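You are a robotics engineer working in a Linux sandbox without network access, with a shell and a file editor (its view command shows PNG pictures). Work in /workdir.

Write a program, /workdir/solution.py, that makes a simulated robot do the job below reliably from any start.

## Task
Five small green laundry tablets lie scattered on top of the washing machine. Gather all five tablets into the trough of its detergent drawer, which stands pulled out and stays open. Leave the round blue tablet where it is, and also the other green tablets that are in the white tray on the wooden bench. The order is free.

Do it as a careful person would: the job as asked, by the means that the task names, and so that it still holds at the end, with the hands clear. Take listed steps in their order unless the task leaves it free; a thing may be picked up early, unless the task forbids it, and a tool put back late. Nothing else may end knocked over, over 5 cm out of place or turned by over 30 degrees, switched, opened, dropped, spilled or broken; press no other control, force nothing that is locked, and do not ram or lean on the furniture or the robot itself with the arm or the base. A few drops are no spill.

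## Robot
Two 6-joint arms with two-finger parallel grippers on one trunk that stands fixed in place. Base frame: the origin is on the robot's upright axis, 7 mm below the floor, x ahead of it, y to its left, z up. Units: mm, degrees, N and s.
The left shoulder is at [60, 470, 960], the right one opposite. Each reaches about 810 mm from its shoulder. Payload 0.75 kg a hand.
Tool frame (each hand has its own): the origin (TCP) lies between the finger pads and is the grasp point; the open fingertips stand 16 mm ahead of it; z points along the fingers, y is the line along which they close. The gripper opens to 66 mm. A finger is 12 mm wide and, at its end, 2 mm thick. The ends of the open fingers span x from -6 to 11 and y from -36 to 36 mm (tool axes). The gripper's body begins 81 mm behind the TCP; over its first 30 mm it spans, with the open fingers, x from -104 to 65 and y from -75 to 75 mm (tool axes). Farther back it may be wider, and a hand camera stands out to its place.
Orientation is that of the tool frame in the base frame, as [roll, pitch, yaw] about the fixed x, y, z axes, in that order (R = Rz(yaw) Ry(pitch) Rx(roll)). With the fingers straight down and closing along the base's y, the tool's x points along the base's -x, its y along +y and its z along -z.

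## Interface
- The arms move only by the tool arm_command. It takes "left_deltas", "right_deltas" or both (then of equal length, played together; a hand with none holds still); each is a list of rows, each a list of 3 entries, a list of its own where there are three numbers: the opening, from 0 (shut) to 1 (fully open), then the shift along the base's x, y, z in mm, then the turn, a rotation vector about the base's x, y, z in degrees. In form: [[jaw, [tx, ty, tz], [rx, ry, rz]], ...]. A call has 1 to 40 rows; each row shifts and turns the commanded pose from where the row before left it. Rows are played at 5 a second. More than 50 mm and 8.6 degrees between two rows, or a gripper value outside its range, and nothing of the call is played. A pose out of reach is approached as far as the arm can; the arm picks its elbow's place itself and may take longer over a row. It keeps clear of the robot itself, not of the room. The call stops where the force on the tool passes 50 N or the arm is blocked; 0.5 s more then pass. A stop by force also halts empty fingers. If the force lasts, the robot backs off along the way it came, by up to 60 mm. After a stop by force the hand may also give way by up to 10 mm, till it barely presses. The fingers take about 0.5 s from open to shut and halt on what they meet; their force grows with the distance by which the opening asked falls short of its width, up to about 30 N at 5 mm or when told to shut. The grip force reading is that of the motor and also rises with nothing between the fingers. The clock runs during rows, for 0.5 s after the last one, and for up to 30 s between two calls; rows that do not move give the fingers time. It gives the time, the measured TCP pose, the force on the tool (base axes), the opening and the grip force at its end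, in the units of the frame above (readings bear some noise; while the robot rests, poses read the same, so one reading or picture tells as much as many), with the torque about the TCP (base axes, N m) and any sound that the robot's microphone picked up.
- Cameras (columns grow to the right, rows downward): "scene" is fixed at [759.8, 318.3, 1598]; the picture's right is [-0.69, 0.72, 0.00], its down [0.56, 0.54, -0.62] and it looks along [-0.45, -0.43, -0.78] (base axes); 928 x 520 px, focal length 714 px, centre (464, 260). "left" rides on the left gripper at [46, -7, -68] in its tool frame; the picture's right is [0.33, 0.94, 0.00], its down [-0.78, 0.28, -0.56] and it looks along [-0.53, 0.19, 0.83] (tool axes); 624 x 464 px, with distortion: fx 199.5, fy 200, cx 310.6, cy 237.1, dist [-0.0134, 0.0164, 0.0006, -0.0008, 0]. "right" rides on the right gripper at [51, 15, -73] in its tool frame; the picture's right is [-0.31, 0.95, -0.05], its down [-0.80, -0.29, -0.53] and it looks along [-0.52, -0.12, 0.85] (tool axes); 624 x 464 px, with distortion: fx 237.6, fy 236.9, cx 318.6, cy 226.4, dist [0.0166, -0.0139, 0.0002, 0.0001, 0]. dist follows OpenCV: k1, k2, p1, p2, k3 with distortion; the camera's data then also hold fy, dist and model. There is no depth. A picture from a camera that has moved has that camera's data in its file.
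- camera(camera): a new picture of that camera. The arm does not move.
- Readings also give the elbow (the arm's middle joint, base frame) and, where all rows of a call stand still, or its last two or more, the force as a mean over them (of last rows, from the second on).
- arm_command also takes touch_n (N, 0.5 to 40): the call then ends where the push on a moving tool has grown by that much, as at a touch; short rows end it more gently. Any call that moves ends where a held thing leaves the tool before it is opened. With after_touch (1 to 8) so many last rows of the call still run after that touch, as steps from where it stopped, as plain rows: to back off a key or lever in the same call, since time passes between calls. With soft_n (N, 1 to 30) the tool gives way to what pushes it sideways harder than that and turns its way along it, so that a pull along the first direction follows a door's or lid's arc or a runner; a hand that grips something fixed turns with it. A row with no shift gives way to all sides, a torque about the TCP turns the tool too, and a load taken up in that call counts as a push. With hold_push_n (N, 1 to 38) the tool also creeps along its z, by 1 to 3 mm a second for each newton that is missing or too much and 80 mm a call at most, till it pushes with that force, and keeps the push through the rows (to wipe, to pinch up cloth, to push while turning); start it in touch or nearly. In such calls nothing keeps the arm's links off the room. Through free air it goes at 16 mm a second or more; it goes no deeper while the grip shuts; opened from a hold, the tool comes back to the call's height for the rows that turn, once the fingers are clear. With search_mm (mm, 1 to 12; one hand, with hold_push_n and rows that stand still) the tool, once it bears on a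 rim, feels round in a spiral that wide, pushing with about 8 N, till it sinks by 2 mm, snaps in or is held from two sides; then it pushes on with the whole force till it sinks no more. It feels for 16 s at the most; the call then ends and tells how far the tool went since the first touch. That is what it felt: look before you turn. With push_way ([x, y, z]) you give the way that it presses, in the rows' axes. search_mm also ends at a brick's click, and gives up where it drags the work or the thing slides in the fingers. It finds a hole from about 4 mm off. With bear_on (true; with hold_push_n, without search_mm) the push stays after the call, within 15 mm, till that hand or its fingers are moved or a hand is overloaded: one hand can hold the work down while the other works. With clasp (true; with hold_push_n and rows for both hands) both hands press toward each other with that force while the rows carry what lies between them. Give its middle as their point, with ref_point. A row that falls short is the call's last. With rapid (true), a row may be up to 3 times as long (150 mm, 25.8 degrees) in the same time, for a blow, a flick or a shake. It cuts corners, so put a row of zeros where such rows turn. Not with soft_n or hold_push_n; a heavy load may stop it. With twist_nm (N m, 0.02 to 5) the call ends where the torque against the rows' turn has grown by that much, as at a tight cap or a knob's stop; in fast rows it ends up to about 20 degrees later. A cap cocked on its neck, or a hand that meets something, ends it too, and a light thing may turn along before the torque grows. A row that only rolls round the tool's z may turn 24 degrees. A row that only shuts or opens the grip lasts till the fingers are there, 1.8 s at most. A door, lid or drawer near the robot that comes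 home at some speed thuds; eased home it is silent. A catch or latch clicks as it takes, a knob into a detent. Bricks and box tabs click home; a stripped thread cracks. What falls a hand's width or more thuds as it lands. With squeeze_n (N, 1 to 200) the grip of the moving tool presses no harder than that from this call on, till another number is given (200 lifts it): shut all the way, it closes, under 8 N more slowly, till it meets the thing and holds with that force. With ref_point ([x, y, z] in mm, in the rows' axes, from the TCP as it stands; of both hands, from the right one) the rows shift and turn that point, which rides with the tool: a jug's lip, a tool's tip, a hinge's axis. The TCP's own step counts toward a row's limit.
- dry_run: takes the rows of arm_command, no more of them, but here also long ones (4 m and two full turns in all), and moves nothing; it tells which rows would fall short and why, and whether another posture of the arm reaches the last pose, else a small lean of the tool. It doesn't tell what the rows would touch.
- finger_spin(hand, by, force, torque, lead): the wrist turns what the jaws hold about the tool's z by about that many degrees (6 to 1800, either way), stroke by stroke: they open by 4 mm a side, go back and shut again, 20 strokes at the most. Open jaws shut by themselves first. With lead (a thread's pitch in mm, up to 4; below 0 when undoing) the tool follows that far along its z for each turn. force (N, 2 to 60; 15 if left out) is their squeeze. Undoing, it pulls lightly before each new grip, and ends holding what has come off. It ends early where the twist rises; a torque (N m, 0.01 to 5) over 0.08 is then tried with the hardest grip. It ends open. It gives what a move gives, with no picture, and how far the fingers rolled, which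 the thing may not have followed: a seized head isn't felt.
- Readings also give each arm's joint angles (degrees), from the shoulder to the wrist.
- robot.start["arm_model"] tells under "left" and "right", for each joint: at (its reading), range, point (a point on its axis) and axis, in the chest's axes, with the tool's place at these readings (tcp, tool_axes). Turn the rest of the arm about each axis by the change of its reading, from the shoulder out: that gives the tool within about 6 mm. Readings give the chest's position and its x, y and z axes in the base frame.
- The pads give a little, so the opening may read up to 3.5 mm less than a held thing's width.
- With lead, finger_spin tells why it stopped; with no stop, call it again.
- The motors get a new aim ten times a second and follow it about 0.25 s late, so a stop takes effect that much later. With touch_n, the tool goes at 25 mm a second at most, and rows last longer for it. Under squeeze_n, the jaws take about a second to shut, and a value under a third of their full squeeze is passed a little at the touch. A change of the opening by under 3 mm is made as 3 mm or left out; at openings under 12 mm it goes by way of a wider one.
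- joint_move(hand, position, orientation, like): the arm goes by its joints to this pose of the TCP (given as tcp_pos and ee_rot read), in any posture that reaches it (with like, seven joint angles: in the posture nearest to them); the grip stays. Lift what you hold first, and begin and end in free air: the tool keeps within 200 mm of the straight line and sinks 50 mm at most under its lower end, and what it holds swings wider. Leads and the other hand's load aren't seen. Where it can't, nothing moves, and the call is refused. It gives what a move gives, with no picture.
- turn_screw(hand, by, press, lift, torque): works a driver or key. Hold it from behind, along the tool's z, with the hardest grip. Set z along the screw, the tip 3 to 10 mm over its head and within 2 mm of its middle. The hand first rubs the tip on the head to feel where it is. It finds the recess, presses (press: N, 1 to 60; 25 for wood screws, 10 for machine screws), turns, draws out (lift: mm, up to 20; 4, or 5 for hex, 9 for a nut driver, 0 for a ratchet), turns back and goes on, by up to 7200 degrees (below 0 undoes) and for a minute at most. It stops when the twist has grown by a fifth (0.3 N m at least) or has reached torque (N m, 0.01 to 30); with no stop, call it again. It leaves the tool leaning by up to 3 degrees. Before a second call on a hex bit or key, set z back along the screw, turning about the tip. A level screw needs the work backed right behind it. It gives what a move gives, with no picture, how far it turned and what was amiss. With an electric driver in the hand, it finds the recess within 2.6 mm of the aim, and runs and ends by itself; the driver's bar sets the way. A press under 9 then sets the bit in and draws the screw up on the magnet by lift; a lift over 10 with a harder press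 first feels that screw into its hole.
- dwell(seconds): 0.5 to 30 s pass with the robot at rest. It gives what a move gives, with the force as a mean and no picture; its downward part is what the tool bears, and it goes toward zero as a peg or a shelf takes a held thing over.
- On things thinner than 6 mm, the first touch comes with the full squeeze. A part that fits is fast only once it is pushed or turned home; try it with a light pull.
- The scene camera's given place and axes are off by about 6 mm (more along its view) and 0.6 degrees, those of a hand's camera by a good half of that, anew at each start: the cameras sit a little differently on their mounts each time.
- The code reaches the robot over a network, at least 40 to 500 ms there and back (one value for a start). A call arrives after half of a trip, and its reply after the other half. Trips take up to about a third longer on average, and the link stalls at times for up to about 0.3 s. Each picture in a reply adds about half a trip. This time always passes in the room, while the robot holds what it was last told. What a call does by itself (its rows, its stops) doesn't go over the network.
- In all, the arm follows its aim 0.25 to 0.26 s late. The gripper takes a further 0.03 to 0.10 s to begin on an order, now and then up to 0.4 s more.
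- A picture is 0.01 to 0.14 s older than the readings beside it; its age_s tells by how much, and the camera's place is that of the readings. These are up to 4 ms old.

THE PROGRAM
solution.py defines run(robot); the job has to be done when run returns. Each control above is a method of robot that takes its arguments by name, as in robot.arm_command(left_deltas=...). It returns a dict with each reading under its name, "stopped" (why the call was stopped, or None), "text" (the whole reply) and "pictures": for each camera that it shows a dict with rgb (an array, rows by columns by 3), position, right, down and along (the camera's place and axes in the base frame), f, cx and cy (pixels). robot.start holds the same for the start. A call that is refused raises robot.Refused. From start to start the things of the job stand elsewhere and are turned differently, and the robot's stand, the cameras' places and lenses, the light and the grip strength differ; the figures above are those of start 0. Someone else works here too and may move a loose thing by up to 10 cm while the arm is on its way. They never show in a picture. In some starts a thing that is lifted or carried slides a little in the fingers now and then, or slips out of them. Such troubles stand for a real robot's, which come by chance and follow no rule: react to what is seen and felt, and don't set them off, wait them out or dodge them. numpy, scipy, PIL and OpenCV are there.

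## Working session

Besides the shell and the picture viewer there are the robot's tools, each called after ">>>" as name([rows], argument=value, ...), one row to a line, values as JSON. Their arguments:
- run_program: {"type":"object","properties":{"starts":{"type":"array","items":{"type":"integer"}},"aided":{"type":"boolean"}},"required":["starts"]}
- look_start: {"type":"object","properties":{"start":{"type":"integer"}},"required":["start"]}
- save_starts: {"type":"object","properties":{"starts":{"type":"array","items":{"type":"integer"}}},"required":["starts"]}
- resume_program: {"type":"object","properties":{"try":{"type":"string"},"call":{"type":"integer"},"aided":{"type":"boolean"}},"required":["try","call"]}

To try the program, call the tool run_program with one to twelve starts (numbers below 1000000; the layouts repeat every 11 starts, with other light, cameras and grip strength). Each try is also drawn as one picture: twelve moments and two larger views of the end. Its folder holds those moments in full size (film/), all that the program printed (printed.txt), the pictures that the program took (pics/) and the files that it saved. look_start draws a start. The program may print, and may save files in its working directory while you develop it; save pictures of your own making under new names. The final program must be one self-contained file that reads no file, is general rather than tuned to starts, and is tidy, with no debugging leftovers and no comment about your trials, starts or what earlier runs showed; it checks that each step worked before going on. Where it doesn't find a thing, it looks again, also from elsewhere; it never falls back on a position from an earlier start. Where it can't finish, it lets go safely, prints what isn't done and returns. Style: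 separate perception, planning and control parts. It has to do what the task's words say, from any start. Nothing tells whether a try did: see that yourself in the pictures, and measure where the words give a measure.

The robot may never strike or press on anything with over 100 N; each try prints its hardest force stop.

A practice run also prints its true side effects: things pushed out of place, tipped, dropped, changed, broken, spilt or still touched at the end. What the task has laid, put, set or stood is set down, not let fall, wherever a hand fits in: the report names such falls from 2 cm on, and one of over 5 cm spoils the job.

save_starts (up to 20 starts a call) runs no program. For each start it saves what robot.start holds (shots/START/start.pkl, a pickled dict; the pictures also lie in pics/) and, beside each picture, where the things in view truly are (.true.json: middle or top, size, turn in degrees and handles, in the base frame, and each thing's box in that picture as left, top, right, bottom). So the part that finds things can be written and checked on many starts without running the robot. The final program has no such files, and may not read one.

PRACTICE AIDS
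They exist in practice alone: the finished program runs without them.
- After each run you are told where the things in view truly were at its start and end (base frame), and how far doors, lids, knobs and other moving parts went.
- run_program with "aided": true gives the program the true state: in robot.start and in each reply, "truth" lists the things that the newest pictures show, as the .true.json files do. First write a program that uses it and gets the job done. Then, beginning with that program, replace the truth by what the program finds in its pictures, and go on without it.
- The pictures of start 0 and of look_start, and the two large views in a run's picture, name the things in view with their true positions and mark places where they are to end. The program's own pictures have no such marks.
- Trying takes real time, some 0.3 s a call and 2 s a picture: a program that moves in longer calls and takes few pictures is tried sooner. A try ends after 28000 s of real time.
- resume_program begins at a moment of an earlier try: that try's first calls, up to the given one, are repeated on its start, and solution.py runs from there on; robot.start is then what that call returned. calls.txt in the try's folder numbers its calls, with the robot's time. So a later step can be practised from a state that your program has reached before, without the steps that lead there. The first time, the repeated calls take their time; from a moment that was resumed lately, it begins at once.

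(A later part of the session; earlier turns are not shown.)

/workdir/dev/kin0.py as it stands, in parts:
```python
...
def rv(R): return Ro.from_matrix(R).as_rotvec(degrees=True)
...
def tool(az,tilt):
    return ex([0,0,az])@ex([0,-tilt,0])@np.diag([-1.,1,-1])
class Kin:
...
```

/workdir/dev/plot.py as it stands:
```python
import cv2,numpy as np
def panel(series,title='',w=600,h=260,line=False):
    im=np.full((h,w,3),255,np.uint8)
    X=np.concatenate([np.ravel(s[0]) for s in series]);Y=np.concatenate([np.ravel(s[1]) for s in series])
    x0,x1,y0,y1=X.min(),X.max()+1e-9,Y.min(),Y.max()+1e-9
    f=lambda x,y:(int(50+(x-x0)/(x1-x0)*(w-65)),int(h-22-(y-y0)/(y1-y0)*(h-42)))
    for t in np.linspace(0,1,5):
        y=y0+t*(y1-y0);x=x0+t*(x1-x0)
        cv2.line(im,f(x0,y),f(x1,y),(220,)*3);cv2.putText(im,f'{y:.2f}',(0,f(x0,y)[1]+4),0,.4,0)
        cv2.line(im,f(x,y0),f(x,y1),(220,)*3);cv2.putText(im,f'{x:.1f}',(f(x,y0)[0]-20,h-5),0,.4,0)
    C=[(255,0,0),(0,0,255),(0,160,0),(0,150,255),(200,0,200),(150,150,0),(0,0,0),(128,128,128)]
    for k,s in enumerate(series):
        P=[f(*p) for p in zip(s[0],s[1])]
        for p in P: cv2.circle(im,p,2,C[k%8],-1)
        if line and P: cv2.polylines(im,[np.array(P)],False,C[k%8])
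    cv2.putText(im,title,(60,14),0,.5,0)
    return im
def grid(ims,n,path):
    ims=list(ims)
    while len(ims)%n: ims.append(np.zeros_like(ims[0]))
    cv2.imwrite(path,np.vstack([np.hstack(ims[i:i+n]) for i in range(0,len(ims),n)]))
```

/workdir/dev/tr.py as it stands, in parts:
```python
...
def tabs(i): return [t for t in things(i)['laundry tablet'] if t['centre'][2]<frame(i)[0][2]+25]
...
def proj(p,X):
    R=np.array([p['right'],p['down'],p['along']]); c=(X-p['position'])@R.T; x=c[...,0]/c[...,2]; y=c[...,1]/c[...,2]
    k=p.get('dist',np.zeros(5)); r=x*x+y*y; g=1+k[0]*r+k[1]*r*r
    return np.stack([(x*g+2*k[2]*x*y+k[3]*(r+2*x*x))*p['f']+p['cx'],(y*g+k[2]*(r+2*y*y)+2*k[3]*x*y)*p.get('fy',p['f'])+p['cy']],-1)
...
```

View /tmp/p.png

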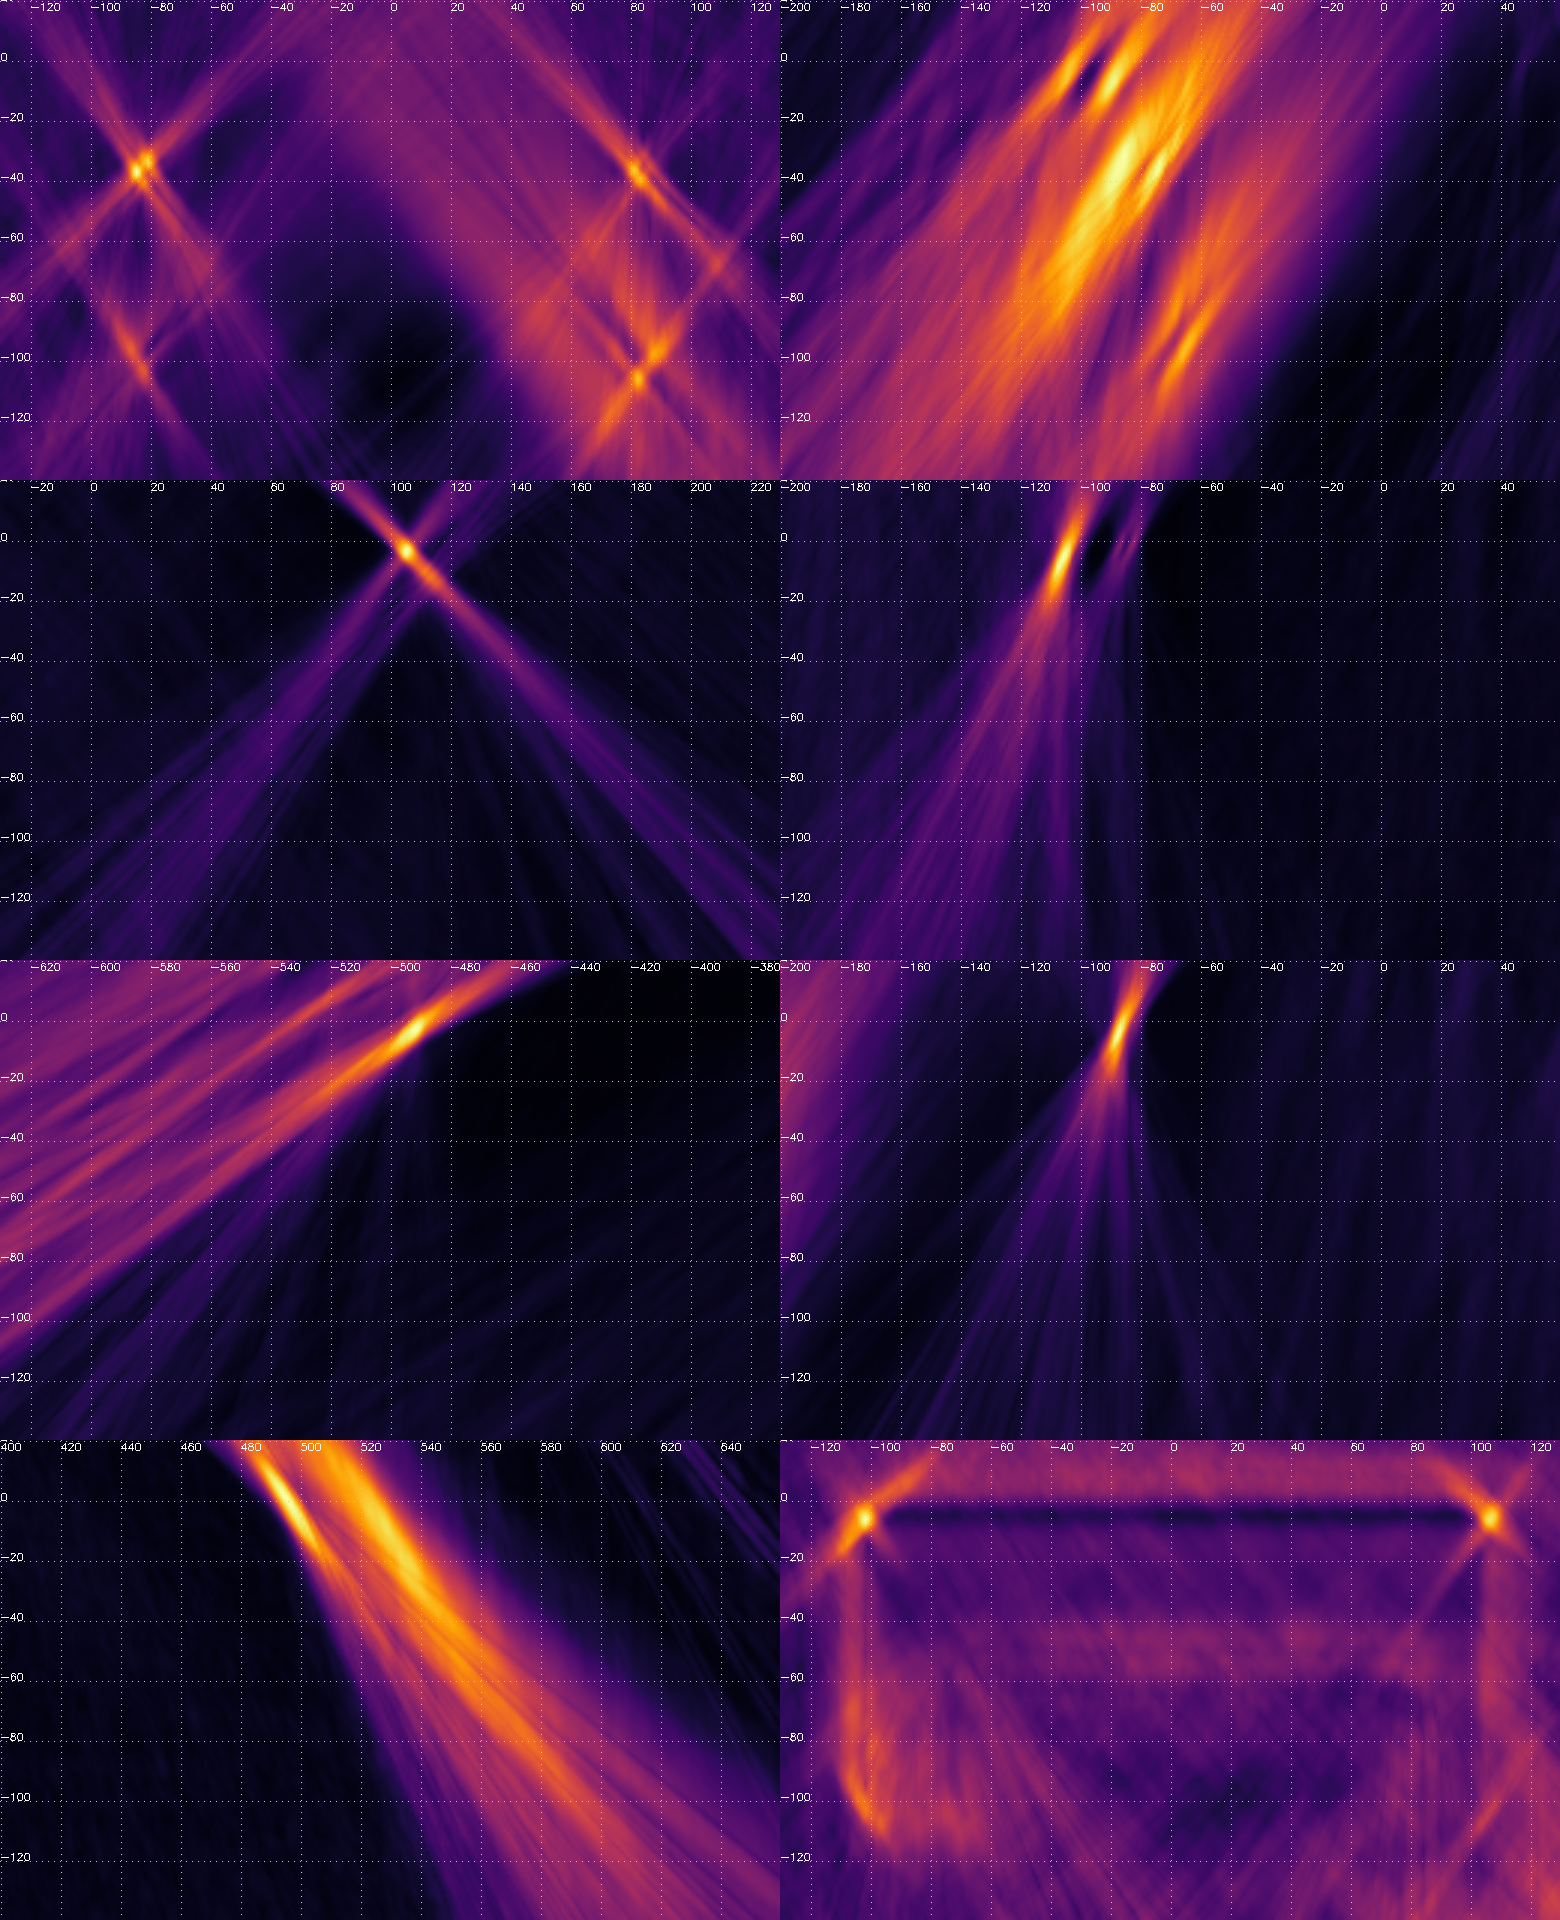

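```bash
cd /workdir; cat dev/kin0.py > solution.py; cat >> solution.py <<'E'
def run(robot):
    s=robot.start; log=[]
    rng=np.random.default_rng(2)
    d=np.array([t for t in s['truth'] if t['name'].startswith('inside')][0]['top'])
    for h,sg in (('right',-1),('left',1)):
        robot.joint_move(hand=h,position=[300,sg*420,1120],orientation=[180,0,180])
    for h,sg in (('left',1),('right',-1)):
        K=Kin(s,h); S=np.array([60,sg*470,960.])
        cmd=[np.array([300,sg*420,1120.]),tool(0,0)]
        def go(p,R,jaw=1,step=30,pics=True):
            d=np.array(p)-cmd[0]; w=rv(R@cmd[1].T)
            n=int(max(3,np.ceil(np.linalg.norm(d)/step),np.ceil(np.linalg.norm(w)/7)))
            r=robot.arm_command(**{h+'_deltas':[[jaw,(d/n).tolist(),(w/n).tolist()]]*n+[[jaw,[0,0,0],[0,0,0]]]})
            cmd[:]=[np.array(p,float),R]; r=dict(r); r.pop('truth')
            if pics: r['pictures']={c:dict(robot.camera(camera=c)['pictures'][c]) for c in (h,'scene')}
            log.append((h,cmd[0].copy(),cmd[1].copy(),r))
        def pose(p,daz,extra):
            az=np.degrees(np.arctan2(*(p-S)[1::-1]))+daz
            for t in range(0,70,2):
                if np.linalg.norm(p-200*tool(az,t)[:,2]-S)<575: break
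            return p,tool(az,t+extra)
        go(*pose(np.array([400,sg*100,1060.]),0,0))
        for k in range(8 if sg>0 else 3):
            p=np.r_[d[:2]+rng.uniform(-30,30,2)+[20,-(sg<0)*60],rng.uniform(935,1000)]
            go(*pose(p,rng.uniform(-50,50)*(1 if sg>0 else .3),rng.uniform(0,10)),jaw=[1,.42][k%2])
        for k in range(14):
            p=np.array([rng.uniform(450,620),sg*rng.uniform(20,180),rng.uniform(945,1000)])
            go(*pose(p,rng.uniform(-35,35),rng.uniform(0,10)))
        if sg<0:
            for k in range(8): go([480,-170,975],tool(-90+30*k,0))
        go([300,sg*420,1120.],tool(0,0),pics=False)
    pickle.dump((dict(s),log),open('log.pkl','wb'))
E
```

```text
(no output)
```

>>> run_program(starts=[0,8,14,21], aided=true)

```text
start 0: the program ran to its end; ended at 122 s after 151 calls; force stops 0; side effects: none; picture: runs/006_start0/film.png
truly, at the start (base frame, mm): laundry tablet middle [485.0, 171.0, 877.0], turned 57.0 degrees; inside of the detergent drawer top [319.0, 103.0, 770.0], turned -83.0 degrees; laundry tablet middle [553.0, 75.0, 877.0], turned 39.0 degrees; laundry tablet middle [541.0, -18.0, 877.0], turned 46.0 degrees; laundry tablet middle [507.0, -163.0, 877.0], turned 132.0 degrees; laundry tablet middle [646.0, -106.0, 877.0], turned -40.0 degrees; detergent drawer middle [315.0, 103.0, 799.0], slid to 178.1 (shut 0.0, open 200.0); washing machine programme dial middle [399.0, -71.0, 810.0], turned to 0.0 degrees (shut 0.0, open 250.0); cistern tablet middle [614.0, 44.0, 878.0], turned -83.0 degrees; sponge middle [388.0, -504.0, 923.0]
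truly, at the end (base frame, mm): laundry tablet middle [485.0, 171.0, 877.0], turned 57.0 degrees; inside of the detergent drawer top [319.0, 103.0, 770.0], turned -83.0 degrees; laundry tablet middle [553.0, 75.0, 877.0], turned 39.0 degrees; laundry tablet middle [541.0, -18.0, 877.0], turned 46.0 degrees; laundry tablet middle [507.0, -163.0, 877.0], turned 132.0 degrees; laundry tablet middle [646.0, -106.0, 877.0], turned -40.0 degrees; sponge middle [388.0, -504.0, 923.0]; laundry tablet middle [509.0, -485.0, 919.0], turned -83.0 degrees; laundry tablet middle [514.0, -529.0, 919.0], turned -74.0 degrees; pod tray middle [539.0, -526.0, 924.0], turned -83.0 degrees; laundry tablet middle [558.0, -479.0, 919.0], turned -56.0 degrees; laundry tablet middle [519.0, -574.0, 919.0], turned -65.0 degrees; laundry tablet middle [563.0, -524.0, 919.0], turned -47.0 degrees; nail brush middle [456.0, -680.0, 924.0], turned -39.0 degrees; laundry tablet middle [569.0, -568.0, 919.0], turned -38.0 degrees; dryer water tank middle [484.0, -553.0, 812.0], turned -83.0 degrees
truly, parts that move: detergent drawer slides from 0 (shut) to 200 (open) mm: 178.1 at the start, 178.1 to 178.1 on the way, 178.1 at the end; washing machine programme dial turns from 0 (shut) to 250 (open) degrees: 0 at the start, 0 to 0 on the way, 0 at the end; washing machine start button slides from 0 (shut) to 3 (open) mm: -0 at the start, -0 to -0 on the way, -0 at the end; soap dispenser battery cover turns from 0 (shut) to 115 (open) degrees: -0 at the start, -0 to -0 on the way, -0 at the end

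start 8: the program ran to its end; ended at 159 s after 151 calls; force stops 0; side effects: none; picture: runs/006_start8/film.png
truly, at the start (base frame, mm): laundry tablet middle [462.0, 104.0, 870.0], turned -36.0 degrees; inside of the detergent drawer top [340.0, 111.0, 763.0], turned -84.0 degrees; laundry tablet middle [563.0, 84.0, 870.0], turned -54.0 degrees; laundry tablet middle [597.0, -193.0, 870.0], turned -14.0 degrees; laundry tablet middle [636.0, -88.0, 870.0], turned 165.0 degrees; laundry tablet middle [655.0, -169.0, 870.0], turned -6.0 degrees; detergent drawer middle [335.0, 111.0, 791.0], slid to 171.5 (shut 0.0, open 200.0); washing machine programme dial middle [412.0, -64.0, 802.0], turned to 0.0 degrees (shut 0.0, open 250.0); cistern tablet middle [627.0, 57.0, 870.0], turned -84.0 degrees; washing machine start button middle [451.0, -335.0, 789.0], slid to -0.0 (shut 0.0, open 3.0); laundry tablet middle [520.0, -478.0, 912.0], turned -84.0 degrees; sponge middle [406.0, -552.0, 916.0]; laundry tablet middle [570.0, -472.0, 912.0], turned -57.0 degrees
truly, at the end (base frame, mm): laundry tablet middle [462.0, 104.0, 870.0], turned -36.0 degrees; laundry tablet middle [563.0, 84.0, 870.0], turned -54.0 degrees; laundry tablet middle [597.0, -193.0, 870.0], turned -14.0 degrees; laundry tablet middle [636.0, -88.0, 870.0], turned 165.0 degrees; laundry tablet middle [655.0, -169.0, 870.0], turned -6.0 degrees; sponge middle [406.0, -552.0, 916.0]; laundry tablet middle [520.0, -478.0, 912.0], turned -84.0 degrees; laundry tablet middle [525.0, -523.0, 912.0], turned -75.0 degrees; pod tray middle [550.0, -520.0, 917.0], turned -84.0 degrees; laundry tablet middle [530.0, -567.0, 912.0], turned -66.0 degrees; laundry tablet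 middle [570.0, -472.0, 912.0], turned -57.0 degrees; laundry tablet middle [575.0, -517.0, 912.0], turned -48.0 degrees; washing machine start button middle [451.0, -335.0, 789.0], slid to -0.0 (shut 0.0, open 3.0); laundry tablet middle [579.0, -562.0, 912.0], turned -39.0 degrees; dryer water tank middle [495.0, -546.0, 804.0], turned -84.0 degrees; cistern tablet middle [689.0, -414.0, 908.0], turned -84.0 degrees
truly, parts that move: detergent drawer slides from 0 (shut) to 200 (open) mm: 171.5 at the start, 171.5 to 171.5 on the way, 171.5 at the end; washing machine programme dial turns from 0 (shut) to 250 (open) degrees: 0 at the start, 0 to 0 on the way, 0 at the end; washing machine start button slides from 0 (shut) to 3 (open) mm: -0 at the start, -0 to -0 on the way, -0 at the end; soap dispenser battery cover turns from 0 (shut) to 115 (open) degrees: -0 at the start, -0 to -0 on the way, -0 at the end

start 14: the program ran to its end; ended at 175 s after 151 calls; force stops 0; side effects: none; picture: runs/006_start14/film.png
truly, at the start (base frame, mm): laundry tablet middle [536.0, 92.0, 868.0], turned 81.0 degrees; inside of the detergent drawer top [349.0, 144.0, 761.0], turned -88.0 degrees; laundry tablet middle [539.0, 33.0, 868.0], turned 4.0 degrees; laundry tablet middle [563.0, -25.0, 868.0], turned 67.0 degrees; laundry tablet middle [589.0, -159.0, 868.0], turned -19.0 degrees; laundry tablet middle [523.0, 160.0, 868.0], turned -165.0 degrees; detergent drawer middle [345.0, 144.0, 789.0], slid to 194.0 (shut 0.0, open 200.0); washing machine programme dial middle [432.0, -35.0, 800.0], turned to 0.0 degrees (shut 0.0, open 250.0); cistern tablet middle [588.0, 120.0, 868.0], turned -88.0 degrees; washing machine start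 button middle [453.0, -308.0, 787.0], slid to -0.0 (shut 0.0, open 3.0); sponge middle [391.0, -497.0, 913.0]
truly, at the end (base frame, mm): laundry tablet middle [536.0, 92.0, 868.0], turned 81.0 degrees; inside of the detergent drawer top [349.0, 144.0, 761.0], turned -88.0 degrees; laundry tablet middle [539.0, 33.0, 868.0], turned 4.0 degrees; laundry tablet middle [563.0, -25.0, 868.0], turned 67.0 degrees; laundry tablet middle [589.0, -159.0, 868.0], turned -19.0 degrees; laundry tablet middle [523.0, 160.0, 868.0], turned -165.0 degrees; sponge middle [391.0, -497.0, 913.0]; laundry tablet middle [512.0, -455.0, 910.0], turned -88.0 degrees; laundry tablet middle [514.0, -500.0, 910.0], turned -79.0 degrees; laundry tablet middle [516.0, -545.0, 910.0], turned -70.0 degrees; pod tray middle [539.0, -499.0, 915.0], turned -88.0 degrees; laundry tablet middle [562.0, -453.0, 910.0], turned -61.0 degrees; nail brush middle [404.0, -667.0, 914.0], turned -19.0 degrees; laundry tablet middle [564.0, -498.0, 910.0], turned -52.0 degrees; laundry tablet middle [566.0, -542.0, 910.0], turned -43.0 degrees; dryer water tank middle [483.0, -521.0, 802.0], turned -88.0 degrees
truly, parts that move: detergent drawer slides from 0 (shut) to 200 (open) mm: 194 at the start, 194 to 194 on the way, 194 at the end; washing machine programme dial turns from 0 (shut) to 250 (open) degrees: 0 at the start, 0 to 0 on the way, 0 at the end; washing machine start button slides from 0 (shut) to 3 (open) mm: -0 at the start, -0 to -0 on the way, -0 at the end

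start 21: the program ran to its end; ended at 198 s after 151 calls; force stops 0; side effects: none; picture: runs/006_start21/film.png
truly, at the start (base frame, mm): laundry tablet middle [512.0, 48.0, 871.0], turned -27.0 degrees; inside of the detergent drawer top [334.0, 199.0, 764.0], turned -85.0 degrees; laundry tablet middle [564.0, 207.0, 871.0], turned -18.0 degrees; laundry tablet middle [509.0, -97.0, 871.0], turned 78.0 degrees; laundry tablet middle [590.0, -83.0, 871.0], turned -39.0 degrees; laundry tablet middle [624.0, 43.0, 871.0], turned -147.0 degrees; detergent drawer middle [330.0, 199.0, 792.0], slid to 182.1 (shut 0.0, open 200.0); washing machine programme dial middle [414.0, 24.0, 804.0], turned to 0.0 degrees (shut 0.0, open 250.0); washing machine start button middle [449.0, -248.0, 790.0], slid to -0.0 (shut 0.0, open 3.0); cistern tablet middle [634.0, 116.0, 871.0], turned -85.0 degrees; laundry tablet middle [515.0, -392.0, 913.0], turned -85.0 degrees; sponge middle [391.0, -463.0, 917.0]
truly, at the end (base frame, mm): laundry tablet middle [512.0, 48.0, 871.0], turned -27.0 degrees; inside of the detergent drawer top [334.0, 199.0, 764.0], turned -85.0 degrees; laundry tablet middle [564.0, 207.0, 871.0], turned -18.0 degrees; laundry tablet middle [509.0, -97.0, 871.0], turned 78.0 degrees; laundry tablet middle [590.0, -83.0, 871.0], turned -39.0 degrees; laundry tablet middle [624.0, 43.0, 871.0], turned -147.0 degrees; sponge middle [391.0, -463.0, 917.0]; laundry tablet middle [515.0, -392.0, 913.0], turned -85.0 degrees; laundry tablet middle [519.0, -437.0, 913.0], turned -76.0 degrees; laundry tablet middle [523.0, -481.0, 913.0], turned -67.0 degrees; nail brush middle [441.0, -614.0, 917.0], turned 39.0 degrees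; pod tray middle [544.0, -434.0, 918.0], turned -85.0 degrees; laundry tablet middle [565.0, -387.0, 913.0], turned -58.0 degrees; laundry tablet middle [569.0, -432.0, 913.0], turned -49.0 degrees; laundry tablet middle [573.0, -477.0, 913.0], turned -40.0 degrees; dryer water tank middle [489.0, -460.0, 805.0], turned -85.0 degrees
truly, parts that move: detergent drawer slides from 0 (shut) to 200 (open) mm: 182.1 at the start, 182.1 to 182.1 on the way, 182.1 at the end; washing machine programme dial turns from 0 (shut) to 250 (open) degrees: 0 at the start, 0 to 0 on the way, 0 at the end; washing machine start button slides from 0 (shut) to 3 (open) mm: -0 at the start, -0 to -0 on the way, -0 at the end; tumble dryer programme dial turns from 0 (shut) to 240 (open) degrees: 0 at the start, 0 to 0 on the way, 0 at the end; soap dispenser battery cover turns from 0 (shut) to 115 (open) degrees: -0 at the start, -0 to -0 on the way, -0 at the end
```

```bash
cd /workdir/dev; python3 - <<'E'
from tr import *
from plot import *
FR,cams=pickle.load(open('frames.pkl','rb'))
A=[];W=[];G=[];ims=[]
ch=lambda c:np.stack([np.log(c[...,1]+8.)-np.log(c[...,0]+8.),np.log(c[...,2]+8.)-np.log(c[...,0]+8.)],-1)
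for s,p in cams.items():
    im=cv2.blur(p['rgb'],(3,3)); m=im.min(2)>90; g=np.median(ch(im[m]),0)
    for k,t in enumerate(tabs(s)):
        u=proj(p,np.array(t['centre'])+[0,0,8.5]).astype(int)
        if not(20<u[0]<900 and 20<u[1]<500): continue
        c=im[u[1],u[0]]; w=np.median(im[max(0,u[1]-40):u[1]+40,u[0]-40:u[0]+40].reshape(-1,3),0)
        if c.max()<70: continue
        A.append(ch(c)-ch(w));W.append(ch(w));G.append(ch(w)-g)
    ims.append(cv2.resize(cv2.getRectSubPix(p['rgb'],(44,44),tuple(map(float,proj(p,np.array(tabs(s)[1]['centre'])))))[...,::-1],(120,120),interpolation=cv2.INTER_CUBIC))
A,W,G=map(np.array,(A,W,G))
a=np.hstack([panel([x.T],n) for x,n in((A,'tablet-white'),(W,'white'),(G,'white-greyworld'))])
cv2.imwrite('/tmp/p.png',np.vstack([a]+[np.hstack(ims[i:i+15]) for i in range(0,60,15)]))
E
```

```text
(no output)
```

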